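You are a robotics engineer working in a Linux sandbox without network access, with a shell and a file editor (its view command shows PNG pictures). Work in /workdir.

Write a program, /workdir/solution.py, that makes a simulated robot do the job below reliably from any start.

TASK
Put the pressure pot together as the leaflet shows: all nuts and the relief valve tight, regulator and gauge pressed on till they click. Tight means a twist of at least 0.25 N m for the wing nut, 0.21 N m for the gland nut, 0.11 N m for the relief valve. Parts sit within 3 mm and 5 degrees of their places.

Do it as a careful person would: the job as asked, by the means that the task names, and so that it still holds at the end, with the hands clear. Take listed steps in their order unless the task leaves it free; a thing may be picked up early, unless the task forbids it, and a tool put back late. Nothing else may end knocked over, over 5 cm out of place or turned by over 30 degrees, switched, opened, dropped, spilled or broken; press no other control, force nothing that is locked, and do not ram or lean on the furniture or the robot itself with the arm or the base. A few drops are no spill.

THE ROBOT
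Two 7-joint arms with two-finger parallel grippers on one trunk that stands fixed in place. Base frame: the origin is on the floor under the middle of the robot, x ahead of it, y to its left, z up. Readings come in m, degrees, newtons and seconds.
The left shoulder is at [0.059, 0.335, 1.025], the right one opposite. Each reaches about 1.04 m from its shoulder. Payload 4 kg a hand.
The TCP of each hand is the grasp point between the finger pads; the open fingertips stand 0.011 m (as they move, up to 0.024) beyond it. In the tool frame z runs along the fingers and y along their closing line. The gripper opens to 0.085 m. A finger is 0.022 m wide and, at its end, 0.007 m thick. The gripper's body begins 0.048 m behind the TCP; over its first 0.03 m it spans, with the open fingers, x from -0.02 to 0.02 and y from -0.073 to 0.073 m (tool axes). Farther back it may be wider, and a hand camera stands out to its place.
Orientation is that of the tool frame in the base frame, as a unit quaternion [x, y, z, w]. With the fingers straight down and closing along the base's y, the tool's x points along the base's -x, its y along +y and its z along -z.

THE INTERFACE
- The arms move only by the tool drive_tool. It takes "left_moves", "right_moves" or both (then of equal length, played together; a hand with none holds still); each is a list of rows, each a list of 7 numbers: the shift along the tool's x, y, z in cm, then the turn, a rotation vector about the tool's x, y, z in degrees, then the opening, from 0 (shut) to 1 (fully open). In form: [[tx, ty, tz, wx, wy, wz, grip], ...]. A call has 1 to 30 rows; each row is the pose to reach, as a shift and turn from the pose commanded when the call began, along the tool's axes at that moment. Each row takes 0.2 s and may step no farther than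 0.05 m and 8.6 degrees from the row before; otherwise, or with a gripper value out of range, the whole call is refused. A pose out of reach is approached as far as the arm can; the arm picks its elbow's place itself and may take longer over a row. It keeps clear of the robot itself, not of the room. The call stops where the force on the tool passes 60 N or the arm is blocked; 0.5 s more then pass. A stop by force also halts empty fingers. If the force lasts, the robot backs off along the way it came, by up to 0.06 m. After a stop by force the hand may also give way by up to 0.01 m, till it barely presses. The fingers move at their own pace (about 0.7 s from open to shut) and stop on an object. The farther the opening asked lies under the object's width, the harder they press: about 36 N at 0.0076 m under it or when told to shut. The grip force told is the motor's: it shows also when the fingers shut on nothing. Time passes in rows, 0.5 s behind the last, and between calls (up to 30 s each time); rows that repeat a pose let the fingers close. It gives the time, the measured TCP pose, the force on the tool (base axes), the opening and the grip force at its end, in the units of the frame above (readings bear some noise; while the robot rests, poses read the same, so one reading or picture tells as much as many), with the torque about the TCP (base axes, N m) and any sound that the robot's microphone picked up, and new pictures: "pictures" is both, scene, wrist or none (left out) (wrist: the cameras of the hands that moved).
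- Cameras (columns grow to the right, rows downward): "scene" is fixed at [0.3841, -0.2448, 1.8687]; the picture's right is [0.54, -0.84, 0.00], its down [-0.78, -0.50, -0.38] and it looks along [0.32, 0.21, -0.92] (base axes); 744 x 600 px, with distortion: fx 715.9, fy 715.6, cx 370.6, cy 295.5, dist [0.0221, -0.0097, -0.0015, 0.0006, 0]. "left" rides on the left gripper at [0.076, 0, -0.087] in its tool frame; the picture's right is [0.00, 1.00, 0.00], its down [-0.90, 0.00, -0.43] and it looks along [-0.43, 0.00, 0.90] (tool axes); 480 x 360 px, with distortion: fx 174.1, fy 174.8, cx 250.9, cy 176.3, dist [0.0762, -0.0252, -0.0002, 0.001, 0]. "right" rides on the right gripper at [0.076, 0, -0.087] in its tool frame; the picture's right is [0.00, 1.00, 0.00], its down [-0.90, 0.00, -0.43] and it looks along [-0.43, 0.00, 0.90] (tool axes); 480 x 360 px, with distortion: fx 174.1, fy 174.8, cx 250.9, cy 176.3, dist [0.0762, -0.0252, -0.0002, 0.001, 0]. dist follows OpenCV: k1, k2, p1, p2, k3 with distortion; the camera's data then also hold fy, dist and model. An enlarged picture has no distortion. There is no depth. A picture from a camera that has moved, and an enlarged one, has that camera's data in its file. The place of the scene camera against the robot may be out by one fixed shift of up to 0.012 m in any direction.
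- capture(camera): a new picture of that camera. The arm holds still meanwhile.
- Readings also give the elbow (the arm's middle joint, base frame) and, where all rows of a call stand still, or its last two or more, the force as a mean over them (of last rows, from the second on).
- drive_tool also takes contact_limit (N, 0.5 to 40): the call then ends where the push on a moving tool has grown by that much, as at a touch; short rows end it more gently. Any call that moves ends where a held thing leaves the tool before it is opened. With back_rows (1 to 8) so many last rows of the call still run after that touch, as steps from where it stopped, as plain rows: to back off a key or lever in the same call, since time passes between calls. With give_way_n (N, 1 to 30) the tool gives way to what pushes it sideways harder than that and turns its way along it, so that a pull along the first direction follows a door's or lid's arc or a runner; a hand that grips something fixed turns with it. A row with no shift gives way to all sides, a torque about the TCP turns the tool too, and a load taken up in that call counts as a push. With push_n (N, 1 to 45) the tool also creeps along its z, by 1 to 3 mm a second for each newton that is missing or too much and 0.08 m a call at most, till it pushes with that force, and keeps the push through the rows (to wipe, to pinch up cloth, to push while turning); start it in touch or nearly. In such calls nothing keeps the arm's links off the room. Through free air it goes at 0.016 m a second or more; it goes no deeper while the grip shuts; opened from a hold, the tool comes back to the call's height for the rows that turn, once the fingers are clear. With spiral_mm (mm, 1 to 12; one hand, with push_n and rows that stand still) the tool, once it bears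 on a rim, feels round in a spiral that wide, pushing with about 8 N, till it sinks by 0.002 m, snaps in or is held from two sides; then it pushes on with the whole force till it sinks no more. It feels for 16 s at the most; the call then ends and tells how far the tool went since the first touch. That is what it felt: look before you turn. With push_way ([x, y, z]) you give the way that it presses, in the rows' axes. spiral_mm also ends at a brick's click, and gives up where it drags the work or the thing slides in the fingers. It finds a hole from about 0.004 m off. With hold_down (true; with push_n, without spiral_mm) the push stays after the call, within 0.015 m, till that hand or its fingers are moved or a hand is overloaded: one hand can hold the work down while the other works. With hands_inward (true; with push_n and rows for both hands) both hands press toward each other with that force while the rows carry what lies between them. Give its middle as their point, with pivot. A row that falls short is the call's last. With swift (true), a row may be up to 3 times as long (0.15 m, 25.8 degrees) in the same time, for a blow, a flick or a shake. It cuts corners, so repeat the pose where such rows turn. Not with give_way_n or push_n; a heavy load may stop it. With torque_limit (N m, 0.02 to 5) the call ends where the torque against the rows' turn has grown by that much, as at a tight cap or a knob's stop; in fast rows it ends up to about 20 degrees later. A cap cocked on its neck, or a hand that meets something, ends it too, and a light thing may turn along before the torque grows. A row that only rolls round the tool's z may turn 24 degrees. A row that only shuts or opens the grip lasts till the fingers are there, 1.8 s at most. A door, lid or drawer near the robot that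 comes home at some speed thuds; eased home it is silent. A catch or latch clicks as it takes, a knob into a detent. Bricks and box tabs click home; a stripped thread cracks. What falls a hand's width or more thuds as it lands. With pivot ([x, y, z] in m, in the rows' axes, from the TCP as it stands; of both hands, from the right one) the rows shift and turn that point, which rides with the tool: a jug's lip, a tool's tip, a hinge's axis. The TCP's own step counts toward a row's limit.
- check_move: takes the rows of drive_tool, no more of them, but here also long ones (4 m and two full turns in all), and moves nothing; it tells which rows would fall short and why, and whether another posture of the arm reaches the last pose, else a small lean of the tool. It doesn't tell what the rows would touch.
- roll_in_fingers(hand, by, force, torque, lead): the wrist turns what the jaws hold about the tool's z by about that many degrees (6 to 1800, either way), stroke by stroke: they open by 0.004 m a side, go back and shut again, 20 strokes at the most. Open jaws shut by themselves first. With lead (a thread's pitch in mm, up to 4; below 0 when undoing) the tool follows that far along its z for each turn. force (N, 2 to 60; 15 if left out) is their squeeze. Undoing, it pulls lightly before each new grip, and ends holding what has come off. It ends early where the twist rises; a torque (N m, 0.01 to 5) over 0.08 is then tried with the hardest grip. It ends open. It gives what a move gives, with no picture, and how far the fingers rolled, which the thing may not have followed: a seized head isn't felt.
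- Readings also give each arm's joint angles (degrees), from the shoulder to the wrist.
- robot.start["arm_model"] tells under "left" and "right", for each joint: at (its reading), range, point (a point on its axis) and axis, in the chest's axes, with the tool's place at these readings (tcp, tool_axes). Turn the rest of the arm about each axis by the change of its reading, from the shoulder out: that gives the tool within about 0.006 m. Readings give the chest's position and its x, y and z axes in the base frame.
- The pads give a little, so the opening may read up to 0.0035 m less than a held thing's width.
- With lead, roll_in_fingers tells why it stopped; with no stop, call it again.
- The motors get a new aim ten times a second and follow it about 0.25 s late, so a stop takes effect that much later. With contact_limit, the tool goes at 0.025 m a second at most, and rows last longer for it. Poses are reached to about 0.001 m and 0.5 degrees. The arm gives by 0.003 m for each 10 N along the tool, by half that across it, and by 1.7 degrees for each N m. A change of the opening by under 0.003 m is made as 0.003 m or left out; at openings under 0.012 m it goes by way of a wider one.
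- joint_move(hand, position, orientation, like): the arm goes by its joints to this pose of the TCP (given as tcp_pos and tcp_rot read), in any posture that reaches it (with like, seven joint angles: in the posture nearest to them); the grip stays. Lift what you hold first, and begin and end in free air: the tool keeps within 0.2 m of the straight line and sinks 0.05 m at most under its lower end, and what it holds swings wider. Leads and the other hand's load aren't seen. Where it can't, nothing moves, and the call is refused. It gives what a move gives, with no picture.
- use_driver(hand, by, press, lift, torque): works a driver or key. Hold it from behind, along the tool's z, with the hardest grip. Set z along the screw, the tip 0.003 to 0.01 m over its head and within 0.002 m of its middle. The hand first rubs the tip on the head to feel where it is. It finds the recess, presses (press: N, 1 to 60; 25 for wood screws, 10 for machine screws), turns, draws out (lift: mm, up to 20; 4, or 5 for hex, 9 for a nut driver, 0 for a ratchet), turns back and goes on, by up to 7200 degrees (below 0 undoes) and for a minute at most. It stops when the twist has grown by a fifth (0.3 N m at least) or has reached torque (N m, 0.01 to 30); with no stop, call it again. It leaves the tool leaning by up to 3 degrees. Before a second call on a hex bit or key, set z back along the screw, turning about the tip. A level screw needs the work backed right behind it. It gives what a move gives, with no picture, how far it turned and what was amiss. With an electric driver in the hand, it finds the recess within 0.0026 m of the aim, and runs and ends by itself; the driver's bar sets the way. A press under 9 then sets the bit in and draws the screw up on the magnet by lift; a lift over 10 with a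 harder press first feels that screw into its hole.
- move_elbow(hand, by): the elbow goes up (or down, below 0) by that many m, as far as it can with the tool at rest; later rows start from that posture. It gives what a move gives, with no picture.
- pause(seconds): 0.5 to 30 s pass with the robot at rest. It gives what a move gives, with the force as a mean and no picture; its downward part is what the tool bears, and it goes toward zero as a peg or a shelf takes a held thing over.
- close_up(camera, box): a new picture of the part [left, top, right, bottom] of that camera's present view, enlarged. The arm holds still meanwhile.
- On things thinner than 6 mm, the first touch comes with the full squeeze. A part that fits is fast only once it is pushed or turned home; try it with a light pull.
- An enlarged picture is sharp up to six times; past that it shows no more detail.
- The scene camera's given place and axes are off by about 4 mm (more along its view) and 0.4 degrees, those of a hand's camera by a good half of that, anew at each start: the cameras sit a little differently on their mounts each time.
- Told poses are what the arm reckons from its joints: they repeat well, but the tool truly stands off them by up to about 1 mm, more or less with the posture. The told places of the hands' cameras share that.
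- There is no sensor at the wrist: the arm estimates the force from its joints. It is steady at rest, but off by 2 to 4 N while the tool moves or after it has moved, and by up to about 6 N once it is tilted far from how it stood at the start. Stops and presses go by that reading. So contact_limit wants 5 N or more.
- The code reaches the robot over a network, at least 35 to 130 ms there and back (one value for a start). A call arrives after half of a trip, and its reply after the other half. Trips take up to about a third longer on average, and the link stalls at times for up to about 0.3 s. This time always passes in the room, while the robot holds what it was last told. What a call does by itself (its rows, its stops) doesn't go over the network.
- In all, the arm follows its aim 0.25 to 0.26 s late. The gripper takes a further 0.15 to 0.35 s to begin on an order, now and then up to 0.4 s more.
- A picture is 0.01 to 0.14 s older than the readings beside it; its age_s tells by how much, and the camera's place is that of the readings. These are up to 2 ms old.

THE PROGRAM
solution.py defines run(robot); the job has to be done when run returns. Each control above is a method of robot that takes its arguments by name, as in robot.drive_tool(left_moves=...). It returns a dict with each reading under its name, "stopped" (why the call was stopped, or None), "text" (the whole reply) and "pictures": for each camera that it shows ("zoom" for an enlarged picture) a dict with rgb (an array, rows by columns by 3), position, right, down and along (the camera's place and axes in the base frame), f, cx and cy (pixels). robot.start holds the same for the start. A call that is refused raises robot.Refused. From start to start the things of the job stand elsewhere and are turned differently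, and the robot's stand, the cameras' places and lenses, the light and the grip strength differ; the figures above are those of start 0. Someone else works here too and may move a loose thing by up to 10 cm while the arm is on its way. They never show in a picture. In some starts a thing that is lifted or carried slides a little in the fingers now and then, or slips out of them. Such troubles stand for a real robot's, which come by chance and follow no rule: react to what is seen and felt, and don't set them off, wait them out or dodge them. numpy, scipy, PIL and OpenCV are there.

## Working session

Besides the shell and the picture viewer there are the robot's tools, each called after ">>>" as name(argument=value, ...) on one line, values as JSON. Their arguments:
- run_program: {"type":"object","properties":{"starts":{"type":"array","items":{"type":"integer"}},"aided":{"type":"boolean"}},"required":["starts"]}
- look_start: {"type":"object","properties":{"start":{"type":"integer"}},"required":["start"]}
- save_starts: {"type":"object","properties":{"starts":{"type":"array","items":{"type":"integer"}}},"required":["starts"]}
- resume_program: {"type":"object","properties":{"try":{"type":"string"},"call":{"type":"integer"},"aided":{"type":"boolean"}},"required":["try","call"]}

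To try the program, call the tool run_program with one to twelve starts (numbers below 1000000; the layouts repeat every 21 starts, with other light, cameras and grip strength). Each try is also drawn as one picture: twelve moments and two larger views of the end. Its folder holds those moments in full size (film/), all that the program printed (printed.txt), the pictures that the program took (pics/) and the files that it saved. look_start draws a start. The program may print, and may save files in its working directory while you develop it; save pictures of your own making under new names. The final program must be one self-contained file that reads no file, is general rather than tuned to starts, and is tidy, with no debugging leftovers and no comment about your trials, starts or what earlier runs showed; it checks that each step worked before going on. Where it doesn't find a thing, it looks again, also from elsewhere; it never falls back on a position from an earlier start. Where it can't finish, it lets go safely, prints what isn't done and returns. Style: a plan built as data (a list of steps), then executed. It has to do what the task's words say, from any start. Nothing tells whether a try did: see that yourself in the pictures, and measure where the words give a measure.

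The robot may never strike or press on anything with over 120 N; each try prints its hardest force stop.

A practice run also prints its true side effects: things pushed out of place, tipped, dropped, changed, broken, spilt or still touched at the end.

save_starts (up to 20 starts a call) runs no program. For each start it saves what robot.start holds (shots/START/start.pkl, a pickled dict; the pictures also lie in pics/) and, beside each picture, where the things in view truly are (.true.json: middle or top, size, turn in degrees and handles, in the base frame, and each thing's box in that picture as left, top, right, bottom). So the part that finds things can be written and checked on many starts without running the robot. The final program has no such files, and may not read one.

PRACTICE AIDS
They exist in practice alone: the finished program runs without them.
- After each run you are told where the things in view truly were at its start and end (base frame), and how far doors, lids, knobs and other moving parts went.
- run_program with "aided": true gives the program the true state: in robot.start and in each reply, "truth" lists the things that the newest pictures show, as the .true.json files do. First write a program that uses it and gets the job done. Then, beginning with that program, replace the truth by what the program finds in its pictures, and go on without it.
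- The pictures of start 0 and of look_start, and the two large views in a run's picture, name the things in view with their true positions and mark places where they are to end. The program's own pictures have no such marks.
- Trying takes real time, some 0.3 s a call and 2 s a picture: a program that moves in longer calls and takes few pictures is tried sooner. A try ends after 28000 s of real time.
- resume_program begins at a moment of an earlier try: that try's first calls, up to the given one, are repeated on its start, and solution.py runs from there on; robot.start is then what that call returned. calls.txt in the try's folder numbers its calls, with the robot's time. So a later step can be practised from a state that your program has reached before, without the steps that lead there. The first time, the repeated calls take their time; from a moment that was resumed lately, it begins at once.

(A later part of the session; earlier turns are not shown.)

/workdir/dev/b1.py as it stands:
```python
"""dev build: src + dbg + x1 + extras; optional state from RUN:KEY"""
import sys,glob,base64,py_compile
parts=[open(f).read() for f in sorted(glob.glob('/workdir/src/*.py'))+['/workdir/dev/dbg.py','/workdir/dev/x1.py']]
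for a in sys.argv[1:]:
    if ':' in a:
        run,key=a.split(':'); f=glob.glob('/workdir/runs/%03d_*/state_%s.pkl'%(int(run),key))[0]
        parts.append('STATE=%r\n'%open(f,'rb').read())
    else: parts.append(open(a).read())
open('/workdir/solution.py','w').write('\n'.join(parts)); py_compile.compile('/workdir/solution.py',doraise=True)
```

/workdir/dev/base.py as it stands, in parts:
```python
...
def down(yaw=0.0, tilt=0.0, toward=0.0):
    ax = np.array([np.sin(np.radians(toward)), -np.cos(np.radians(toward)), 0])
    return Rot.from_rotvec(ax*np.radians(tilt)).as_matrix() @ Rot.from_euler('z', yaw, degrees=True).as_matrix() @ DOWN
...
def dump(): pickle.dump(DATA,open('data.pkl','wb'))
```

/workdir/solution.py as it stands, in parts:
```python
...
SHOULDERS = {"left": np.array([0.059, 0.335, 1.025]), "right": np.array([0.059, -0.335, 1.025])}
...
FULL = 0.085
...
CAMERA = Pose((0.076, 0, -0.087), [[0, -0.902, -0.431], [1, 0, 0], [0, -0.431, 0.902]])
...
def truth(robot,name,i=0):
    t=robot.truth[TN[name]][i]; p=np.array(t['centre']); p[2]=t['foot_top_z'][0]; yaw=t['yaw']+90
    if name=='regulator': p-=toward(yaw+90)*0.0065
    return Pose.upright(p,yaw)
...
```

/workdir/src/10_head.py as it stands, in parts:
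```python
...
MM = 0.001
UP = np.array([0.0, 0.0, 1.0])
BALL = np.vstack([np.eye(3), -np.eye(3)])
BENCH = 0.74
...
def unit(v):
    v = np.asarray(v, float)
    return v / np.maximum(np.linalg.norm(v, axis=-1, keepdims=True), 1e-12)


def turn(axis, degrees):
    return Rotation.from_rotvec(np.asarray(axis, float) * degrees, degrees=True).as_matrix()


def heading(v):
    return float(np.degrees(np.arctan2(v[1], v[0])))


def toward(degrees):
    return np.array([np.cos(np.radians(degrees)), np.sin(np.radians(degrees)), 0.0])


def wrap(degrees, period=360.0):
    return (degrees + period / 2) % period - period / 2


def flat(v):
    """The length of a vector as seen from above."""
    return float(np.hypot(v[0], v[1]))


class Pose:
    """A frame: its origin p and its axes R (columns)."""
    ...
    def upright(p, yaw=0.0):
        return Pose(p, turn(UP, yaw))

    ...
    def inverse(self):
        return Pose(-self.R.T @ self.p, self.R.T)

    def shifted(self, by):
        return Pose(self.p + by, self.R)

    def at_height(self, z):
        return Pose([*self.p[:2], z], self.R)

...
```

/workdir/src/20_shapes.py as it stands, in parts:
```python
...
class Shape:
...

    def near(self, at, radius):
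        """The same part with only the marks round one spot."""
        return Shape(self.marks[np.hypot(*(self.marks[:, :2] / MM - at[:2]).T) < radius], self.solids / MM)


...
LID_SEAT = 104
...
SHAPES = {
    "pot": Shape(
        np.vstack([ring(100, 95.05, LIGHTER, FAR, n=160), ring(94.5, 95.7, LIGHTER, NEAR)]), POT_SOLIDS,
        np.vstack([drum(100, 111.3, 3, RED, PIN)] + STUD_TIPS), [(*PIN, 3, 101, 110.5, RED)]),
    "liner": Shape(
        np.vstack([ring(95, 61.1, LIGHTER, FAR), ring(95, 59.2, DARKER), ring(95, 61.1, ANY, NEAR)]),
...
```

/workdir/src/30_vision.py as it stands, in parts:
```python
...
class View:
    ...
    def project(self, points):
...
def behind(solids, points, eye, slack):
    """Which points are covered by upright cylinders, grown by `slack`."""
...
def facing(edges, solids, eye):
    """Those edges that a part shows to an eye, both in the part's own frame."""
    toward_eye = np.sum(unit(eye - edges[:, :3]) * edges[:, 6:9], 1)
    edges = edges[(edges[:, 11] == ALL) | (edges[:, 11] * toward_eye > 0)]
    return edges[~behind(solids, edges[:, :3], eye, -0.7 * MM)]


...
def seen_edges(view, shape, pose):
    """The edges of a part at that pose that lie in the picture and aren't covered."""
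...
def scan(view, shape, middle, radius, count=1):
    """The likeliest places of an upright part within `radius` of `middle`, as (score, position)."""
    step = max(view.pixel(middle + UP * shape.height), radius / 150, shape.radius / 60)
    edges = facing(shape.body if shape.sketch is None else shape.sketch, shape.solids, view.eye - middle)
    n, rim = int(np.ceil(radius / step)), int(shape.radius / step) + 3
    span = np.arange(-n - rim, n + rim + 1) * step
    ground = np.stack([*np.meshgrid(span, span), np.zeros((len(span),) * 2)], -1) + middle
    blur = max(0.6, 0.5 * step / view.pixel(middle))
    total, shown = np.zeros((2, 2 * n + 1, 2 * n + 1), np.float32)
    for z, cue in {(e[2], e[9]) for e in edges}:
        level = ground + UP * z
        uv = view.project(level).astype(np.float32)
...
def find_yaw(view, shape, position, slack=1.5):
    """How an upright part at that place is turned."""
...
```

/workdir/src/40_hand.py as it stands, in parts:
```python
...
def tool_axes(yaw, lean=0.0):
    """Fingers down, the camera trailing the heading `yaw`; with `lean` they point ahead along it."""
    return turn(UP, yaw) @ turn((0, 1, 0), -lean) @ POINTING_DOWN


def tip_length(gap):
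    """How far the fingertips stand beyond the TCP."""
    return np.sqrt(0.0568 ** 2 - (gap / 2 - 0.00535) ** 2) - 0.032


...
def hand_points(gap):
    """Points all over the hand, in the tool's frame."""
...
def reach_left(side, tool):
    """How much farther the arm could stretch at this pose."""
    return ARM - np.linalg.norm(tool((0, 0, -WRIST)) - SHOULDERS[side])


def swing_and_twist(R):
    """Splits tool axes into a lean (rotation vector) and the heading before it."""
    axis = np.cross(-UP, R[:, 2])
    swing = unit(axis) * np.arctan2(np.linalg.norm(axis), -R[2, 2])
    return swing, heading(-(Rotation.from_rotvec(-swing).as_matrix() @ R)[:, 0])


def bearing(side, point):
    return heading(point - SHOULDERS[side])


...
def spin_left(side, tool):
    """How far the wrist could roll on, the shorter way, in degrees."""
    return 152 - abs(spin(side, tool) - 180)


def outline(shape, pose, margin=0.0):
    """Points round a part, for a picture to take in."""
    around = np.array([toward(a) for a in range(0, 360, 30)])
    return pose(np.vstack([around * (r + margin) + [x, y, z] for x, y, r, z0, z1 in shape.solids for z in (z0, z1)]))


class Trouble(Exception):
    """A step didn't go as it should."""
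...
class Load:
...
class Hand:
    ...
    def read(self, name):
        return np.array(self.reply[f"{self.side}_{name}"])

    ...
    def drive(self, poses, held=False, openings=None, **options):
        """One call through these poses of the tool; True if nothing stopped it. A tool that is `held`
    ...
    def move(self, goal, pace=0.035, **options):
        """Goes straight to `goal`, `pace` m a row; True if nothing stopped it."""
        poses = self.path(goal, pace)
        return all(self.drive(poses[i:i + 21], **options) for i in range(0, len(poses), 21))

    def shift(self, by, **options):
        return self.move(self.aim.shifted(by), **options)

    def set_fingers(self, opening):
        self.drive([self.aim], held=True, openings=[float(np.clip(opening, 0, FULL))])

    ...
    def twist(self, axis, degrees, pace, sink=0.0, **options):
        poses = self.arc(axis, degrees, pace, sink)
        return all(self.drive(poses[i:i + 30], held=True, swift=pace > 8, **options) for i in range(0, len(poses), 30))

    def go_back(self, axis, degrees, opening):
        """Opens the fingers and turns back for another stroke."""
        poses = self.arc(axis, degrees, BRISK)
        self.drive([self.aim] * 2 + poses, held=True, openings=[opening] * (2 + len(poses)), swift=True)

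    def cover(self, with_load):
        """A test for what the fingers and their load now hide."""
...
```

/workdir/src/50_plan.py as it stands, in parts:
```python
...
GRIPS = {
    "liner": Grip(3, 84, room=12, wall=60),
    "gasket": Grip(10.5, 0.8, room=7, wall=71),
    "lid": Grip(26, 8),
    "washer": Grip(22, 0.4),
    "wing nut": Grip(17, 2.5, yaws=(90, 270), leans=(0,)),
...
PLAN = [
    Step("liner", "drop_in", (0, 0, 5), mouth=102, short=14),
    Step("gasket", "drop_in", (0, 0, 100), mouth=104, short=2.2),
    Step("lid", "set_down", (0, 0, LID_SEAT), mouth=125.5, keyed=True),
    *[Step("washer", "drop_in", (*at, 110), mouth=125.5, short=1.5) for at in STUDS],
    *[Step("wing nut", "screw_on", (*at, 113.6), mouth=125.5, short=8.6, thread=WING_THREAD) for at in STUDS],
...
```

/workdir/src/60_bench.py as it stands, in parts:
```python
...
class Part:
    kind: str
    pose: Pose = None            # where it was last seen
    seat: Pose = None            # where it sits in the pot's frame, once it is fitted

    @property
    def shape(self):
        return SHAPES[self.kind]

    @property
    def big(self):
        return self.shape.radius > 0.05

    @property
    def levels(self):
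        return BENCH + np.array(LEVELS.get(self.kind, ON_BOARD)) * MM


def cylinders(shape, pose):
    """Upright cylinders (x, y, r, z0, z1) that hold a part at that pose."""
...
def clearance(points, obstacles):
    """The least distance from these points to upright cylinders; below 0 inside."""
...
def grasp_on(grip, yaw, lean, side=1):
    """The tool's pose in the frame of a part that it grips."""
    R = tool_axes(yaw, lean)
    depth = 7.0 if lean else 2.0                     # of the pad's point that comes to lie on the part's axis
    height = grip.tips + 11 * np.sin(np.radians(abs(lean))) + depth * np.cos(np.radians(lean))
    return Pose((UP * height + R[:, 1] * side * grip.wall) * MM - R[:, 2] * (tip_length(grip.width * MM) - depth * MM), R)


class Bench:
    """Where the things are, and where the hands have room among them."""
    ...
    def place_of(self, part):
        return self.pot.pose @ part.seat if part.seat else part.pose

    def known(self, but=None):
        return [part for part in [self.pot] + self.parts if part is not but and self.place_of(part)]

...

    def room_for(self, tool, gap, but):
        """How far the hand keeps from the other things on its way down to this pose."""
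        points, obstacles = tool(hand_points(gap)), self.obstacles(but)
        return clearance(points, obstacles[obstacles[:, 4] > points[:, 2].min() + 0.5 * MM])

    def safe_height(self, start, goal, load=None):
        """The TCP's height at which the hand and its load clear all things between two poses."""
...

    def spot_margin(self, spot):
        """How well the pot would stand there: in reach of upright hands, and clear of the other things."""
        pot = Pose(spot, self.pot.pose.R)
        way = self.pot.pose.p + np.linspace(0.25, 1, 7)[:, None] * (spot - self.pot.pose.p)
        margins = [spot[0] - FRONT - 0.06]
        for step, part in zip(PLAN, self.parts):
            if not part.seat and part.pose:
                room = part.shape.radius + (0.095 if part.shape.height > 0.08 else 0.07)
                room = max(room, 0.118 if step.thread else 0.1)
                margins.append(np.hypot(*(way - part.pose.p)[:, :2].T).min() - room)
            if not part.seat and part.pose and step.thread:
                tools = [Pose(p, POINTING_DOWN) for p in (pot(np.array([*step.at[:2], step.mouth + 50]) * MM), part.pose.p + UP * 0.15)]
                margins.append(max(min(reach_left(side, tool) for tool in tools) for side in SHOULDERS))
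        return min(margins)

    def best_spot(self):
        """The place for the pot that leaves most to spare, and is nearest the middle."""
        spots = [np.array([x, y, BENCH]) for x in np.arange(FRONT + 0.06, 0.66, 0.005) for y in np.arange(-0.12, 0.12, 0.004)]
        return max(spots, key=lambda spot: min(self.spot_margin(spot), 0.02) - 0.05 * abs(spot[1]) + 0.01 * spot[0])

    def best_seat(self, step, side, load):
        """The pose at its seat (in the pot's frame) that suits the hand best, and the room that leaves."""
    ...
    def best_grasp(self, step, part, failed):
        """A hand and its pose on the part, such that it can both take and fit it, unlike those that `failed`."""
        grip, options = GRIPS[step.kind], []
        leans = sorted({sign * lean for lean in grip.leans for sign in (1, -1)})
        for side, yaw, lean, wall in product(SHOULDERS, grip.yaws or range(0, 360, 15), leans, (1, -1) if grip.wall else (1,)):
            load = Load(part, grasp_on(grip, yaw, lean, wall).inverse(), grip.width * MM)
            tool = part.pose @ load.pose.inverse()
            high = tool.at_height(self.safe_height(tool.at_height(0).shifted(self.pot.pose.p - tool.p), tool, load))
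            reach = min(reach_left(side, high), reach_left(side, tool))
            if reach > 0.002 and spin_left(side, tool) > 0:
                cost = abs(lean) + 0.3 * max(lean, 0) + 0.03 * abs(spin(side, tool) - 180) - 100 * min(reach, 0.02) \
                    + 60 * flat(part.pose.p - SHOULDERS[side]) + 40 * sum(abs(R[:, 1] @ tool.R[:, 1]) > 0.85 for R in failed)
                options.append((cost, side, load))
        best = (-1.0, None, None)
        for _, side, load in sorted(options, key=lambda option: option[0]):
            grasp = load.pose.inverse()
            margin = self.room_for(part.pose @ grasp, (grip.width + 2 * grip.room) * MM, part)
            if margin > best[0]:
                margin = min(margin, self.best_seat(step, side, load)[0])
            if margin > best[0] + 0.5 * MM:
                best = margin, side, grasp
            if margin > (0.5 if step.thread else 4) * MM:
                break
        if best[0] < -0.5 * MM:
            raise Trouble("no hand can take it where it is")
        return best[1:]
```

```bash
cd /workdir && python3 - <<'EOF'
p='src/60_bench.py'; s=open(p).read()
s=s.replace("def spot_margin(self, spot):","def spot_margin(self, spot, wanted):").replace("0.118 if step.thread else 0.1)","0.118 if step.thread or part is wanted else 0.1)")
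s=s.replace('''    def best_spot(self):
        """The place for the pot that leaves most to spare, and is nearest the middle."""''','''    def best_spot(self, wanted=None):
        """The place for the pot that leaves most to spare, above all round a `wanted` part."""''').replace("self.spot_margin(spot), 0.02)","self.spot_margin(spot, wanted), 0.02)")
s=s.replace('''    def room_for(self, tool, gap, but):
        """How far the hand keeps from the other things on its way down to this pose."""
        points, obstacles = tool(hand_points(gap)), self.obstacles(but)
        return clearance(points, obstacles[obstacles[:, 4] > points[:, 2].min() + 0.5 * MM])
''','''    def room_round(self, points, but):
        """How far these points keep from the other things on their way down."""
        obstacles = self.obstacles(but)
        return clearance(points, obstacles[obstacles[:, 4] > points[:, 2].min() + 0.5 * MM])

    def room_for(self, tool, gap, but):
        return self.room_round(tool(hand_points(gap)), but)
''')
s=s.replace('''        if best[0] < -0.5 * MM:
            raise Trouble("no hand can take it where it is")
        return best[1:]
''','''        top = outline(part.shape, part.pose.shifted(UP * 0.05))
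        return min(best[0], self.room_round(top, part)), *best[1:]
''').replace('''"""A hand and its pose on the part, such that it can both take and fit it, unlike those that `failed`."""''',
'''"""The room left by the best way to take and fit a part, that hand, and its pose on the part.
        It shuns the tool axes that `failed`."""''')
open(p,'w').write(s)
EOF
cat > src/70_job.py <<'EOF'

# ---------------------------------------------------------------- moving about and looking

CLEAR = 0.42             # the quality from which a sighting is believed
STANDING = (0.02, 0.02, 0.001, 0, 0, 0.1)           # how far a fit may move a part that stands on a known level


class Lost(Trouble):
    """A thing isn't where it was."""

    def __init__(self, part):
        super().__init__(f"the {part.kind} isn't where it was")
        self.part = part


class Crew:
    """The two hands over the bench."""

    def __init__(self, robot):
        self.hands = {side: Hand(robot, side) for side in SHOULDERS}
        self.bench = Bench()
        self.pot = self.bench.pot
        self.mistaken = []                           # (kind, position) of what only looked like a part

    def travel(self, hand, goal, pace=0.04):
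        """Up, across and down to `goal`."""
        z = self.bench.safe_height(hand.aim, goal, hand.load)
        stations = [end.at_height(z) for end in (hand.aim, goal) if end.p[2] < z - 3 * MM]
        for station in stations + [goal]:
            if not hand.move(station, pace):
                raise Trouble("the hand was stopped on its way")

    def park(self, hand):
        rest = Pose((0.36, np.copysign(0.43, SHOULDERS[hand.side][1]), 1.03), tool_axes(180))
        if flat(hand.aim.p - rest.p) > 0.02:
            self.travel(hand, rest.at_height(max(rest.p[2], self.bench.safe_height(hand.aim, rest, hand.load))))

    def take_turn(self, hand):
        """Brings the other hand out of the way."""
        for other in self.hands.values():
            if other is not hand:
                self.park(other)

    def free_hand(self, point):
        return min(self.hands.values(), key=lambda hand: (hand.load is not None, flat(point - SHOULDERS[hand.side])))

    def look(self, hand, points, but=None):
        """An enlarged picture that knows what the tall fitted parts cover."""
        view = hand.look(points)
        fingers = view.hidden
        fitted = [cylinders(part.shape, self.bench.place_of(part)) for part in self.bench.parts
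                  if part.seat and part is not but and not part.big and part.kind != "washer"]
        if fitted:
            view.hidden = lambda points, eye: fingers(points, eye) | behind(np.vstack(fitted), points, eye, 0.5 * MM)
        return view

    def sight(self, hand, part, radius):
        """Finds a standing part within `radius` of where it was. Gives the picture."""
        shape = part.shape
        view = self.look(hand, outline(shape, part.pose, radius), part)
        score, position = scan(view, shape, part.pose.p, radius)[0]
        guess = Pose.upright(position, 0 if shape.marks is None else find_yaw(view, shape, position))
        seen = fit([view], shape, guess, (0.02, 0.02, 0 if len(part.levels) == 1 else 0.004, 0, 0, 0.1))
        if min(score, seen.quality) < CLEAR:
            raise Lost(part)
        part.pose = seen.pose
        return view

    def hover(self, hand, point, height, lean=0.0):
        """Puts the hand over a point, its camera on the far side."""
        R = tool_axes(bearing(hand.side, point) + 180, -lean)
        self.travel(hand, Pose(point + UP * height - R[:, 0] * 0.02, R))

    # ------------------------------------------------------------ searching

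    def candidates(self, hand, parts, middle, radius):
        """Where parts like these may stand within a square: (score, kind, pose, the camera's place)."""
        kinds = {part.kind: part for part in parts}.values()
        corners = np.array([(x, y, 0) for x in (1, -1) for y in (1, -1)])
        reach = radius + max(part.shape.radius for part in kinds)
        view = self.look(hand, np.vstack([middle + corners * reach + UP * z for z in (0, 0.06)]))
        found = []
        for part in kinds:
            level = middle + UP * (max(part.levels[0], BENCH + 0.008 * (not part.big)) - BENCH)
            spots = [spot for corner in corners
                     for spot in scan(view, part.shape, level + corner * radius / 2, radius / 2 + 2 * MM, count=3)]
            for score, position in sorted(spots, key=lambda spot: -spot[0])[:8]:
                if score > 0.35:
                    yaw = find_yaw(view, part.shape, position) if part.big and part.shape.marks is not None else 0
                    shape = part.shape if part.big else part.shape.plain
                    seen = fit([view], shape, Pose.upright(position, yaw), (0.005, 0.005, 0.004 * (len(part.levels) > 1), 0, 0, 0.1))
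                    found.append((score * seen.quality, part.kind, seen.pose, view.eye))
        return found

    def assign(self, found, parts):
        """Gives the parts the best places that no other thing explains. Gives those left without."""
        missing = list(parts)
        for score, kind, pose, eye in sorted(found, key=lambda candidate: -candidate[0]):
            part = next((part for part in missing if part.kind == kind), None)
            if part is None or score < 0.3 or any(k == kind and flat(p - pose.p) < 0.01 for k, p in self.mistaken):
                continue
            top = pose.p + UP * part.shape.height
            beyond = eye + (top - eye) * (eye[2] - BENCH) / (eye[2] - top[2])
            others = [cylinders(other.shape, self.bench.place_of(other)) for other in self.bench.known() if other not in missing]
            if not others or not behind(np.vstack(others), beyond[None], eye, 3 * MM)[0]:
                part.pose = pose
                missing.remove(part)
        return missing

    def raise_camera(self, hand, eye):
        """Puts a hand's camera there, looking straight down."""
        R = tool_axes(180, -25.5)
        hand.opening = FULL
        self.travel(hand, Pose(eye - R @ CAMERA.p, R), pace=0.045)

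    def survey(self, parts, ahead, aside):
        """Looks over the whole bench from one pair of places."""
        found = []
        big, small = [part for part in parts if part.big], [part for part in parts if not part.big]
        for hand in self.hands.values():
            if hand.load is None:
                way = np.sign(SHOULDERS[hand.side][1])
                self.raise_camera(hand, np.array([ahead, way * aside, BENCH + 0.43]))
                if big:
                    found += self.candidates(hand, big, np.array([0.75, way * 0.24, BENCH]), 0.29)
                for x, y in product((0.615, 0.865), (0.14, 0.42)) if small else ():
                    found += self.candidates(hand, small, np.array([x, way * y, BENCH]), 0.14)
        return found

    def search(self, parts):
        """Finds loose parts: first near their last place, then all over the bench from several sides."""
        missing = parts
        if parts[0].pose:
            last = parts[0].pose.at_height(BENCH).p
            hand = self.free_hand(last)
            self.take_turn(hand)
            self.raise_camera(hand, np.array([np.clip(last[0] - 0.1, 0.5, 0.7), last[1], BENCH + 0.38]))
            missing = self.assign(self.candidates(hand, missing, last, 0.125), missing)
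        for ahead, aside in ((0.55, 0.24), (0.66, 0.36), (0.5, 0.16)):
            if missing:
                for hand in self.hands.values():
                    if hand.load or abs(hand.aim.p[1]) < 0.15 or hand.aim.p[1] * SHOULDERS[hand.side][1] < 0:
                        self.park(hand)
                missing = self.assign(self.survey(missing, ahead, aside), missing)
        if missing:
            raise Trouble("can't find the " + ", ".join(part.kind for part in missing))

    def measure_pot(self, hand):
        self.take_turn(hand)
        hand.opening = FULL
        self.hover(hand, self.pot.pose.p, 0.24, lean=10 + 120 * max(flat(self.pot.pose.p - SHOULDERS[hand.side]) - 0.62, 0))
        self.sight(hand, self.pot, 0.025)

    def calibrate(self, hand):
        """Finds how the hand's camera really sits, from views of the pot all round."""
        self.take_turn(hand)
        shape, pot, views = self.pot.shape, self.pot.pose, []
        hand.opening = FULL
        for roll, height in ((180, 0.19), (290, 0.26), (290, 0.19), (70, 0.19)):
            R = tool_axes(bearing(hand.side, pot.p) + roll)
            self.travel(hand, Pose(pot.p + UP * height - R[:, 0] * 0.02, R))
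            views.append(self.look(hand, outline(shape, pot, 0.008)))
        seen = fit(views, shape, pot, (0.02, 0.02, 0, 0, 0, 0.1), reach=8 * MM, mount_play=(0.003,) * 3 + (0.005,) * 3)
        if seen.quality < 0.6:
            raise Lost(self.pot)
        hand.mount, self.pot.pose = views[0].mount, seen.pose

    def check_load(self, hand):
        """Measures how the part lies in the fingers. Gives how far it has moved there."""
        load, tool = hand.load, hand.pose
        if hand.gap < load.gap - max(1.5 * MM, 0.25 * load.gap):
            raise Trouble("it slipped out of the fingers")
        shape, was = load.part.shape, tool @ load.pose
        view = hand.look(outline(shape, was, 0.008), past_load=False)
        seen = fit([view], shape, was, (0.001, 0.001, 0.0001, 0.003, 0.003, 0.01), tool.R)
        if load.quality and (seen.quality < 0.88 * load.quality or np.linalg.norm(seen.pose.p - was.p) > 0.6 * MM):
            guesses = [Pose(tool.p, turn(tool.R[:, 1], swing)) @ was.shifted(-tool.p - UP * slide)
                       for slide in (0, 0.004, 0.008) for swing in (0, 7, -7, 15, -15)]
            seen = max((fit([view], shape, guess, (0.004, 0.001, 0.004, 0.02, 0.1, 0.02), tool.R, reach=4 * MM)
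                        for guess in guesses), key=lambda sighting: sighting.quality)
        if seen.quality < CLEAR:
            raise Trouble("it can't be made out in the fingers")
        load.pose, load.quality = tool.inverse() @ seen.pose, seen.quality
        return np.linalg.norm(seen.pose.p - was.p)


# ---------------------------------------------------------------- doing it

class Job(Crew):
    def prepare(self):
        """Finds everything, brings the pot into reach and calibrates the cameras on it."""
        self.search([self.pot] + self.bench.parts)
        self.bench.stands = np.array([[*part.pose.p[:2], 0.035, 0, BENCH + 0.045]
                                      for part in self.bench.parts if part.kind == "tube"])
        self.persist(self.draw_pot)
        for hand in self.hands.values():
            self.persist(lambda: self.calibrate(hand))

    def persist(self, action, attempts=6):
        """Does an action, putting things right and trying again if it goes wrong."""
        trouble = None
        for _ in range(attempts):
            try:
                if trouble:
                    self.recover(trouble)
                return action()
            except Trouble as new:
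                print(f"trouble: {new}")
                trouble = new
        raise trouble

    def recover(self, trouble):
        lost = [trouble.part] if isinstance(trouble, Lost) else []
        for hand in self.hands.values():
            if hand.load and hand.gap < hand.load.gap - max(1.5 * MM, 0.25 * hand.load.gap):
                part = hand.load.part
                part.pose, hand.load = Pose.upright((hand.pose @ hand.load.pose).at_height(BENCH).p), None
                lost.append(part)
        for part in lost:
            last = part.pose
            self.search([part])
            if flat(part.pose.p - last.p) < 0.004:
                self.mistaken.append((part.kind, last.p))
            if part is self.pot:
                self.draw_pot()

    def draw_pot(self, wanted=None):
        """Slides the pot to where the hands can work on it."""
        hand = self.free_hand(self.pot.pose.p + (0, -0.03, 0))
        self.measure_pot(hand)
        spot = self.bench.best_spot(wanted)
        for _ in range(3):
            if self.bench.spot_margin(self.pot.pose.p, wanted) > min(self.bench.spot_margin(spot, wanted) - 2.5 * MM, 0.012):
                return
            (self.slide_open_pot if self.pot.kind == "pot" else self.slide_closed_pot)(hand, spot - self.pot.pose.p)
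            self.pot.pose = self.pot.pose.shifted(spot - self.pot.pose.p)
            self.measure_pot(hand)

    def slide_open_pot(self, hand, by):
        """Tows it with two fingers behind its near wall."""
        way, tools = unit(by), []
        for lean, turned in product((0, 10, 20, 30), (0, 180)):
            R = turn(np.cross(unit((self.pot.pose.p - SHOULDERS[hand.side]) * [1, 1, 0]), UP), lean) @ tool_axes(heading(by) + turned)
            tools.append(Pose(self.pot.pose.p + UP * 0.086 + way * 0.028 - R[:, 2] * 0.02, R))
        tool = max(tools, key=lambda tool: min(reach_left(hand.side, tool.shifted(UP * 0.07)), 0.004, spin_left(hand.side, tool) * MM))
        hand.opening = 0.05
        self.travel(hand, tool.shifted(UP * 0.05))
        self.sight_again(hand)
        if not hand.move(tool, contact_limit=10):
            raise Lost(self.pot)
        hand.shift(by + way * 0.018, pace=0.008)
        hand.shift(way * -0.015)

    def sight_again(self, hand):
        """Makes sure that the pot hasn't been moved."""
        before = self.pot.pose
        self.sight(hand, self.pot, 0.012)
        if flat(self.pot.pose.p - before.p) > 0.008:
            raise Lost(self.pot)

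    def slide_closed_pot(self, hand, by):
        """Takes it by the boss of its lid."""
        pot, grip = self.pot.pose, GRIPS["lid"]
        tools = [pot.shifted(UP * LID_SEAT * MM) @ grasp_on(grip, yaw, 0) for yaw in range(0, 360, 10)]
        tool = max(tools, key=lambda tool: min(self.bench.room_for(tool, 0.038, None), spin_left(hand.side, tool) * MM))
        hand.opening = 0.038
        self.travel(hand, tool.shifted(UP * 0.06))
        self.sight_again(hand)
        if not hand.move(tool, contact_limit=10):
            raise Lost(self.pot)
        hand.set_fingers(0)
        hand.shift(by, pace=0.005)
        hand.set_fingers(0.038)

    # ------------------------------------------------------------ taking and bringing

    def pick(self, step, part, failed):
        grip = GRIPS[step.kind]
        room, side, grasp = self.bench.best_grasp(step, part, failed)
        if room < 1.5 * MM and flat(part.pose.p - self.pot.pose.p) < 0.125:
            self.draw_pot(part)
            room, side, grasp = self.bench.best_grasp(step, part, failed)
        if room < -1.5 * MM:
            raise Trouble(f"no hand can take the {part.kind} where it is")
        hand, tool = self.hands[side], part.pose @ grasp
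        self.take_turn(hand)
        hand.opening = (grip.width + 2 * grip.room) * MM
        self.travel(hand, tool.at_height(self.bench.safe_height(tool, tool)))
        views = [self.sight(hand, part, 0.015)]
        if part.shape.marks is None:
            part.pose = Pose(part.pose.p, (tool @ grasp.inverse()).R)
        elif abs(wrap(part.pose.yaw - (tool @ grasp.inverse()).yaw)) > 10:
            room, side, grasp = self.bench.best_grasp(step, part, failed)
            if side != hand.side or room < -1.5 * MM:
                raise Trouble(f"the {part.kind} stands turned")
            self.travel(hand, (part.pose @ grasp).at_height(hand.aim.p[2]))
        axes = part.pose.R
        hand.move((part.pose @ grasp).shifted(UP * max(0.02, part.shape.height - grip.tips * MM + 0.008)))
        views.append(self.sight(hand, part, 0.005))
        self.settle(part, views, axes)
        tool = part.pose @ grasp
        failed.append(tool.R)
        hand.move(tool, contact_limit=8)
        if hand.pose.p[2] > tool.p[2] + 2.5 * MM:
            raise Trouble(f"the fingers met something beside the {part.kind}")
        hand.set_fingers(0)
        if not max(grip.width - 4.5, 0.5) * MM < hand.gap < (grip.width + 2.5) * MM:
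            hand.set_fingers((grip.width + 2 * grip.room) * MM)
            raise Trouble(f"the fingers didn't close on the {part.kind}")
        failed.pop()
        hand.load = Load(part, hand.pose.inverse() @ part.pose, hand.gap)
        self.check_load(hand)
        hand.shift(UP * 0.015, pace=0.01)
        return hand

    @staticmethod
    def settle(part, views, axes):
        """Fixes a standing part's height from two pictures, and its place from the nearer one."""
        guess = Pose.upright(part.pose.p, heading(axes[:, 0]) + wrap(part.pose.yaw - heading(axes[:, 0]), part.shape.period)
                             * (part.shape.marks is not None))
        pose = fit(views, part.shape, guess, (0.02, 0.02, 0.004, 0, 0, 0.1)).pose
        level = part.levels[np.argmin(np.abs(part.levels - pose.p[2]))]
        if abs(level - pose.p[2]) < 3 * MM:
            pose = pose.at_height(level)
        part.pose = fit(views[-1:], part.shape, pose, (0.02, 0.02, 0.0002, 0, 0, 0.1)).pose

    def line_up(self, hand, step):
        """Carries the load to just over its place. Gives its seat in the base frame."""
        load = hand.load
        rise = UP * (step.mouth - step.at[2]) * MM
        seat = self.bench.best_seat(step, hand.side, load)[1]
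        tool = (self.pot.pose @ seat).shifted(rise + UP * 0.025) @ load.pose.inverse()
        aside = unit(tool.R[:, 0] * [1, 1, 0]) * -(0.06 if step.kind == "lid" else 0.025)
        self.take_turn(hand)
        self.travel(hand, tool.shifted(aside), pace=0.03)
        self.check_load(hand)
        goal = self.sight_seat(hand, step) @ seat
        for height in (0.012, 0.002):
            if not hand.move(goal.shifted(rise + UP * height) @ load.pose.inverse(), pace=0.02):
                raise Trouble("the hand was stopped on its way")
        return goal

    def sight_seat(self, hand, step):
        """The pot's pose, as measured round the place of a step."""
        pot, shape = self.pot.pose, self.pot.shape
        spot = pot(np.array([*step.at[:2], min(step.mouth - 8, 130)]) * MM)
        view = self.look(hand, outline(shape, pot, 0.005) if hand.load.part.big else spot + BALL * 0.042)
        seen = fit([view], shape, pot, (0.003, 0.003, 0.0002, 0, 0, 0.01), reach=4 * MM)
        if seen.quality < CLEAR:
            raise Lost(self.pot)
        if hand.load.part.big:
            return pot if flat(seen.pose.p - pot.p) < 1 * MM else seen.pose
        self.pot.pose = seen.pose
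        return fit([view], shape.near(step.at, 14), seen.pose, (0.001, 0.001, 0.0002, 0, 0, 0), reach=1.2 * MM).pose

    def feed(self, hand, step, touch=True):
        """Lowers the load onto its place, till it touches or to where it is let go. Gives its seat."""
        goal, load = self.line_up(hand, step), hand.load
        for offset in np.array([(0, 0, 0), (0, 0, 0), (1, 0, 0), (-1, 0, 0), (0, 1, 0), (0, -1, 0)]) * 0.9 * MM:
            aim = goal.shifted(offset)
            if offset.any() or hand.reply["stopped"]:
                hand.move(aim.shifted(UP * (step.mouth - step.at[2] + 3) * MM) @ load.pose.inverse(), pace=0.02)
            hand.move(aim.shifted(UP * (step.short - 3 * touch) * MM) @ load.pose.inverse(), contact_limit=7)
            if (hand.pose @ load.pose).p[2] - goal.p[2] < (step.short + 1.7) * MM:
                return aim
            hand.shift(UP * 0.008, pace=0.01)
            self.check_load(hand)
            hand.move(aim.shifted(UP * (step.mouth - step.at[2] + 3) * MM) @ load.pose.inverse(), pace=0.02)
        raise Trouble("it doesn't go on")

    def let_go(self, hand, step, goal):
        part, hand.load = hand.load.part, None
        hand.set_fingers((step.thread.swing if step.thread else GRIPS[step.kind].width + 7) * MM)
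        part.pose = goal

    # ------------------------------------------------------------ the ways to fit a part

    def drop_in(self, hand, step):
        self.let_go(hand, step, self.feed(hand, step, touch=False))

    def set_down(self, hand, step):
        self.let_go(hand, step, self.feed(hand, step))

    def stroke(self, hand, thread, axis, pace):
        """Turns the part on by one stroke. False if it came to a stand."""
        left, limit = thread.stroke, max(1.5 * thread.tight, 0.36)
        while left > 1:
            before = hand.pose.yaw
            if hand.twist(axis, -left, pace, left / 360 * thread.pitch * MM, torque_limit=limit):
                break
            gone = (before - hand.pose.yaw + 10) % 360 - 10
            if pace == GENTLE and gone < 4:
                return False
            left, pace = left - gone, GENTLE
        return True

    def screw_on(self, hand, step):
        thread, part = step.thread, hand.load.part
        goal = self.feed(hand, step)
        held, left, tight = hand.load, step.short * MM, False
        advance = thread.stroke / 360 * thread.pitch * MM
        while left > -1.5 * thread.pitch * MM:
            tight = not self.stroke(hand, thread, goal.p, BRISK if thread.smooth or left > 1.5 * MM else STEADY)
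            left -= advance
            if tight:
                break
            hand.go_back(goal.p, thread.stroke, thread.swing * MM)
            hand.set_fingers(0)
            if abs(hand.gap - held.gap) > 3 * MM:
                break
        self.let_go(hand, step, Pose(goal.p, (hand.pose @ held.pose).R))
        if not tight and not (thread.smooth and left < 0):
            raise Trouble("it didn't come tight")

    def push(self, hand, give):
        """Pushes straight down, harder and harder, till a click or till the tool has sunk by `give`."""
        start = hand.aim
        for depth in np.arange(0.008, 0.045, 0.006):
            going = hand.drive([start.shifted(-UP * depth)], held=True, contact_limit=40)
            clicked, sunk = hand.heard_click, start.p[2] - hand.pose.p[2]
            if clicked or not going or sunk > give:
                break
        hand.drive([start.shifted(-UP * sunk)], held=True)
        return clicked

    def press_on(self, hand, step):
        shape = hand.load.part.shape
        goal = self.feed(hand, step)
        clicked = self.push(hand, 0.006)
        self.let_go(hand, step, goal)
        if not clicked:
            gap = 2 * shape.solids[np.argmax(shape.solids[:, 4]), 2] - 0.008
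            top = Pose(goal.p + UP * (shape.height + tip_length(gap)), tool_axes(swing_and_twist(hand.aim.R)[1]))
            hand.move(hand.aim.at_height(top.p[2] + 0.015))
            hand.opening = gap
            hand.move(top.shifted(UP * 0.012))
            hand.move(top.shifted(-UP * 0.002), contact_limit=7)
            if not self.push(hand, 0.006):
                raise Trouble("it didn't click")

    def inspect(self, hand, step, part):
        """Makes sure that the part sits in its place."""
        goal = part.pose
        hand.move(hand.aim.at_height(max(hand.aim.p[2] + 0.04, goal.p[2] + part.shape.height + (0.09 if part.big else 0.035))))
        view = self.look(hand, outline(part.shape, goal, 0.008), part)
        guess = Pose(scan(view, part.shape, goal.p, 0.006)[0][1], goal.R)
        if step.thread and part.shape.marks is not None:
            guess = Pose.upright(guess.p, find_yaw(view, part.shape, guess.p))
        seen = fit([view], part.shape, guess, (0.004, 0.004, 0.003, 0.03, 0.03, 0.1))
        off = seen.pose.p - goal.p
        if seen.quality < CLEAR:
            raise Lost(part)
        if flat(off) > 2.2 * MM or abs(off[2]) > 1.8 * MM or seen.pose.tilt > 4 or step.keyed and abs(wrap(seen.pose.yaw - goal.yaw)) > 4:
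            part.pose = seen.pose
            raise Trouble("it doesn't sit right")
        part.seat = self.pot.pose.inverse() @ Pose.upright(goal.p, seen.pose.yaw)
        if step.kind == "lid":
            self.pot.kind = "closed pot"

    def do(self, step):
        part = min((part for part in self.bench.parts if part.kind == step.kind and not part.seat),
                   key=lambda part: flat(part.pose.p - self.pot.pose.p))
        failed = []

        def attempt():
            hand = next((hand for hand in self.hands.values() if hand.load), None) or self.pick(step, part, failed)
            getattr(self, step.way)(hand, step)
            self.inspect(hand, step, part)
        self.persist(attempt)

EOF
python3 - <<'EOF'
p='/workdir/src/20_shapes.py'; s=open(p).read()
s=s.replace('''    def near(self, at, radius):''','''    @property
    def plain(self):
        """The same part as it looks from afar."""
        return Shape(self.body if self.sketch is None else self.sketch, self.solids / MM)

    def near(self, at, radius):''')
open(p,'w').write(s)
p='/workdir/src/30_vision.py'; s=open(p).read()
s=s.replace("facing(shape.body if shape.sketch is None else shape.sketch, shape.solids,","facing(shape.plain.body, shape.solids,")
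open(p,'w').write(s)
EOF
cat > dev/dbg.py <<'EOF'

# ---- development logging
import pickle, time, builtins, traceback
np.set_printoptions(suppress=True, precision=4, linewidth=220)
LOG = open('log.txt', 'w')
def log(*a): builtins.print(*a, file=LOG, flush=True)
def print(*a): log('!!', *a); builtins.print(*a)
def ps(p): return '(%.1f %.1f %.1f) yaw %.1f tilt %.1f' % (*(p.p*1000), p.yaw, p.tilt)
SPY = [None]
class Spy:
    def __init__(s, robot):
        s.r = robot; s.start = robot.start; s.Refused = robot.Refused; s.n = 0; s.truth = {}; s.note(robot.start); SPY[0] = s; s.fresh = {}
        if 'left' not in (robot.start.get('pictures') or {}) or 'right' not in robot.start['pictures']:
            s.start = dict(robot.start); s.start['pictures'] = {c: s.capture(camera=c)['pictures'][c] for c in ('left', 'right', 'scene')}
    def note(s, r):
        seen = {}
        for t in r.get('truth', []) or []: seen.setdefault(t['name'], []).append(t)
        if r.get('pictures'): s.fresh = seen
        s.truth.update(seen)
    def __getattr__(s, name):
        def f(**k):
            r = getattr(s.r, name)(**k); s.n += 1; s.note(r); s.last = list(r['pictures'].values())[0] if r.get('pictures') else None
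            h = k.get('hand') or ('right' if name=='pause' else None) or ('left' if 'left_moves' in k else 'right' if 'right_moves' in k else None)
            if h:
                R = Rotation.from_quat(r[h+'_tcp_rot']).as_matrix(); sw, yw = swing_and_twist(R)
                opts = ' '.join('%s=%.3g' % (a[:3], b) for a, b in k.items() if not a.endswith('_moves') and a != 'hand' and b)
                extra = ' | '.join(l for l in r['text'].split('\n') if not l.startswith(('t:', 'left_', 'right_', 'chest', 'right joints allow', 'left joints allow')))
                extra = re.sub(r'stopped in row (\d+) \(\w+ hand\): the (force|torque) (on the tool changed|grew).*?(\||$)', r'STOP-\2 row \1 ', extra)
                log('  #%d t%.0f %s %s %s' % (s.n, r['t'], h[0], name if name != 'drive_tool' else 'n%d' % len(k[h+'_moves']), opts), '(%.1f %.1f %.1f)' % tuple(np.array(r[h+'_tcp_pos'])*1000), 'yaw%.1f ln%.1f' % (yw, np.degrees(np.linalg.norm(sw))),
                    'F %.0f %.0f %.0f' % tuple(r[h+'_contact_force']), 'Mz %.2f' % r[h+'_moment'][2], 'gap%.1f/%.0f' % (r[h+'_finger_gap']*1000, r[h+'_grasp_force']), 'q%.0f,%.0f' % tuple(np.array(r[h+'_joint angles'])[[3,6]]), extra)
            return r
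        return f
TN={'pot':'pressure pot','closed pot':'pressure pot','liner':'pot liner','gasket':'lid gasket','lid':'pot lid','tube':'pick-up tube','washer':'clamp washer','wing nut':'wing nut','gland nut':'gland nut','valve':'relief valve','regulator':'air regulator','gauge':'air gauge'}
def tpose(name, t):
    p=np.array(t['centre']); p[2]=t['foot_top_z'][0]; yaw=t['yaw']+90
    if name=='regulator': p-=toward(yaw+90)*0.0065
    return Pose.upright(p,yaw)
def versus(name, pose):
    ts = SPY[0].fresh.get(TN.get(name), [])
    if not ts: return ''
    t = min(ts, key=lambda t: flat(np.array(t['centre']) - pose.p)); q = tpose(name, t)
    return 'TRUE%+.1f%+.1f%+.1f y%+.0f t%.0f' % (*((q.p - pose.p) * 1000), wrap(q.yaw - pose.yaw, SHAPES[name].period) * (SHAPES[name].marks is not None), t['tilt'])
_fit = fit; NFIT = [0]; QUIET = [0]
def fit(views, shape, pose, *a, **k):
    r = _fit(views, shape, pose, *a, **k)
    if QUIET[0]: return r
    NFIT[0] += 1
    name = [n for n, s in SHAPES.items() if s is shape]; name = name[0] if name else '?'
    import sys; who = sys._getframe(1).f_code.co_name
    if who == '<genexpr>': log('    try q%.2f' % r.quality, ps(r.pose)); return r
    log('  fit%d %s %s' % (NFIT[0], who, name), ps(r.pose), 'q%.2f' % r.quality, 'd%+.1f%+.1f%+.1f' % tuple((r.pose.p - pose.p) * 1000), versus(name, r.pose))
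    for i, view in enumerate(views[-1:]):
        im = np.ascontiguousarray(view.rgb[..., ::-1]); e = seen_edges(view, shape, r.pose)
        for u in view.project(r.pose(e[:, :3])): cv2.circle(im, tuple(int(round(c * 16)) for c in np.clip(u, -999, 9999)), 8, (255, 0, 255), -1, cv2.LINE_AA, 4)
        cv2.putText(im, '%d %s %s q%.2f' % (NFIT[0], who, name, r.quality), (4, 16), 0, 0.5, (0, 255, 255), 1)
        cv2.imwrite('fit%03d_%d.jpg' % (NFIT[0], i), im, [cv2.IMWRITE_JPEG_QUALITY, 88])
    return r
_scan = scan
def scan(*a, **k):
    r = _scan(*a, **k)
    if not QUIET[0]: log('  scan %.2f' % r[0][0])
    return r
_cand = Crew.candidates
def candidates(*a):
    QUIET[0] = 1
    try: return _cand(*a)
    finally: QUIET[0] = 0
Crew.candidates = candidates
_assign = Crew.assign
def assign(self, found, parts):
    r = _assign(self, found, parts); SPY[0].fresh = SPY[0].truth
    for kind in {p.kind: 0 for p in parts}:
        mine = [p.pose for p in parts if p.kind == kind and p not in r]
        c = sorted([f for f in found if f[1] == kind], key=lambda f: -f[0])
        log('  assign', kind, *['%.2f %s' % ([f[0] for f in c if f[2] is p][0], versus(kind, p) or ps(p)) for p in mine], '| next', ['%.2f (%.0f %.0f)' % (f[0], *(f[2].p[:2]*1000)) for f in c if all(flat(f[2].p - p.p) > 0.012 for p in mine)][:1])
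    return r
Crew.assign = assign
def traced(cls, name):
    f = getattr(cls, name)
    def g(self, *a, **k):
        log('>', name, *[getattr(x, 'kind', None) or getattr(x, 'side', '') for x in a]); return f(self, *a, **k)
    setattr(cls, name, g)
for n in 'search calibrate draw_pot pick line_up inspect recover screw_on press_on put_back'.split():
    if hasattr(Job, n): traced(Job, n)
EOF
cat > dev/x1.py <<'EOF'

def tp(p): return None if p is None else (p.p.tolist(),p.R.tolist())
def fp(t): return None if t is None else Pose(*t)
def save_state(job,key,**extra):
    b=job.bench
    st=dict(pot=(b.pot.kind,tp(b.pot.pose)),parts=[(p.kind,tp(p.pose),tp(p.seat)) for p in b.parts],stands=b.stands.tolist(),
            hands=[(h.mount.tolist(),h.opening,tp(h.aim),h.landings,h.load and (b.parts.index(h.load.part),tp(h.load.pose),h.load.gap,h.load.quality)) for h in job.hands.values()],extra=extra)
    pickle.dump(st,open('state_%s.pkl'%key,'wb'),2); log('=== state',key,'after call',SPY[0].n)
def load_state(job):
    st=pickle.loads(STATE); b=job.bench; b.pot.kind=st['pot'][0]; b.pot.pose=fp(st['pot'][1]); b.parts=[Part(k,fp(a),fp(c)) for k,a,c in st['parts']]; b.stands=np.array(st['stands'])
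    for h,(m,o,a,l,ld) in zip(job.hands.values(),st['hands']): h.mount,h.opening,h.aim,h.landings,h.load=np.array(m),o,fp(a),l,ld and Load(b.parts[ld[0]],fp(ld[1]),*ld[2:])
    return st['extra']
def tlog(*names):
    for n in names: log('   TRUE',n,[(t['centre'],t['yaw'],t['tilt'],t['foot_top_z']) for t in SPY[0].truth.get(TN[n],[])])
EOF
cat > dev/full.py <<'EOF'

def run(robot):
    robot=Spy(robot); job=Job(robot); first=0; t0=time.time()
    try:
        if 'STATE' in globals(): first=load_state(job)['next']
        else: job.prepare(); save_state(job,0,next=0)
        for i,step in list(enumerate(PLAN))[first:globals().get('LAST',99)]:
            job.do(step); save_state(job,i+1,next=i+1)
        for hand in job.hands.values(): job.park(hand)
        log('ALL DONE')
    except Exception:
        log('FAILED',traceback.format_exc()); builtins.print('FAILED')
EOF
cat > dev/lg.sh <<'EOF'
#!/bin/bash
# dev/lg.sh RUN[_startN] [grep pattern] [width]
r=${1%%_*}; s=""; [[ $1 == *_* ]] && s=_start${1##*_}
for f in /workdir/runs/$(printf %03d $((10#$r)))${s:-_*}/log.txt; do [ -z "$s" ] && echo "-- $(basename $(dirname $f))"; sed -e 's/  */ /g' $f | grep -E "${2:-.}" | cut -c1-${3:-200}; done
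EOF
python3 dev/b1.py dev/full.py
```

```text
(no output)
```

>>> run_program(starts=[8], aided=true)

```text
start 8: the program ran to its end; ended at 309 s after 201 calls; force stops 0; side effects: none; picture: runs/021_start8/film.png
truly, at the start (base frame, m): pressure pot middle [0.743, -0.023, 0.803], turned -87.0 degrees; pot liner middle [0.768, -0.204, 0.787], turned -87.0 degrees; lid gasket middle [0.787, -0.411, 0.754], turned -67.0 degrees; pot lid middle [0.747, 0.299, 0.757], turned -93.0 degrees; pick-up tube middle [0.579, 0.296, 0.824], turned -92.0 degrees; clamp washer middle [0.527, -0.168, 0.758], turned -88.0 degrees; clamp washer middle [0.529, -0.233, 0.758], turned -88.0 degrees; clamp washer middle [0.531, -0.298, 0.758], turned -88.0 degrees; wing nut middle [0.582, -0.166, 0.758], turned -88.0 degrees; wing nut middle [0.584, -0.231, 0.758], turned -88.0 degrees; wing nut middle [0.586, -0.296, 0.758], turned -88.0 degrees; gland nut middle [0.576, 0.233, 0.756], turned -92.0 degrees; relief valve middle [0.574, 0.181, 0.766], turned -92.0 degrees; air regulator middle [0.572, 0.132, 0.777], turned -92.0 degrees; air gauge middle [0.569, 0.066, 0.766], turned -92.0 degrees; fittings block middle [0.574, 0.176, 0.762], turned -92.0 degrees
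truly, at the end (base frame, m): pressure pot middle [0.595, -0.043, 0.803], turned -90.0 degrees; pot liner middle [0.595, -0.044, 0.792], turned 1.0 degrees; lid gasket middle [0.594, -0.043, 0.842], turned -68.0 degrees; pot lid middle [0.596, -0.043, 0.861], turned -90.0 degrees; pick-up tube middle [0.579, 0.296, 0.824], turned -92.0 degrees; clamp washer middle [0.678, -0.042, 0.852], turned -87.0 degrees; clamp washer middle [0.553, 0.03, 0.852], turned -75.0 degrees; clamp washer middle [0.553, -0.114, 0.852], turned -58.0 degrees; wing nut middle [0.582, -0.166, 0.758], turned -88.0 degrees; wing nut middle [0.584, -0.231, 0.758], turned -88.0 degrees; wing nut middle [0.586, -0.296, 0.758], turned -88.0 degrees; gland nut middle [0.576, 0.233, 0.756], turned -92.0 degrees; relief valve middle [0.574, 0.181, 0.766], turned -92.0 degrees; air regulator middle [0.572, 0.132, 0.777], turned -92.0 degrees; air gauge middle [0.569, 0.066, 0.766], turned -92.0 degrees; fittings block middle [0.574, 0.176, 0.762], turned -92.0 degrees
trouble: the washer isn't where it was
trouble: it can't be made out in the fingers
trouble: the wing nut isn't where it was
trouble: the wing nut isn't where it was
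trouble: no hand can take the wing nut where it is
trouble: no hand can take the wing nut where it is
trouble: no hand can take the wing nut where it is
trouble: no hand can take the wing nut where it is
FAILED
```

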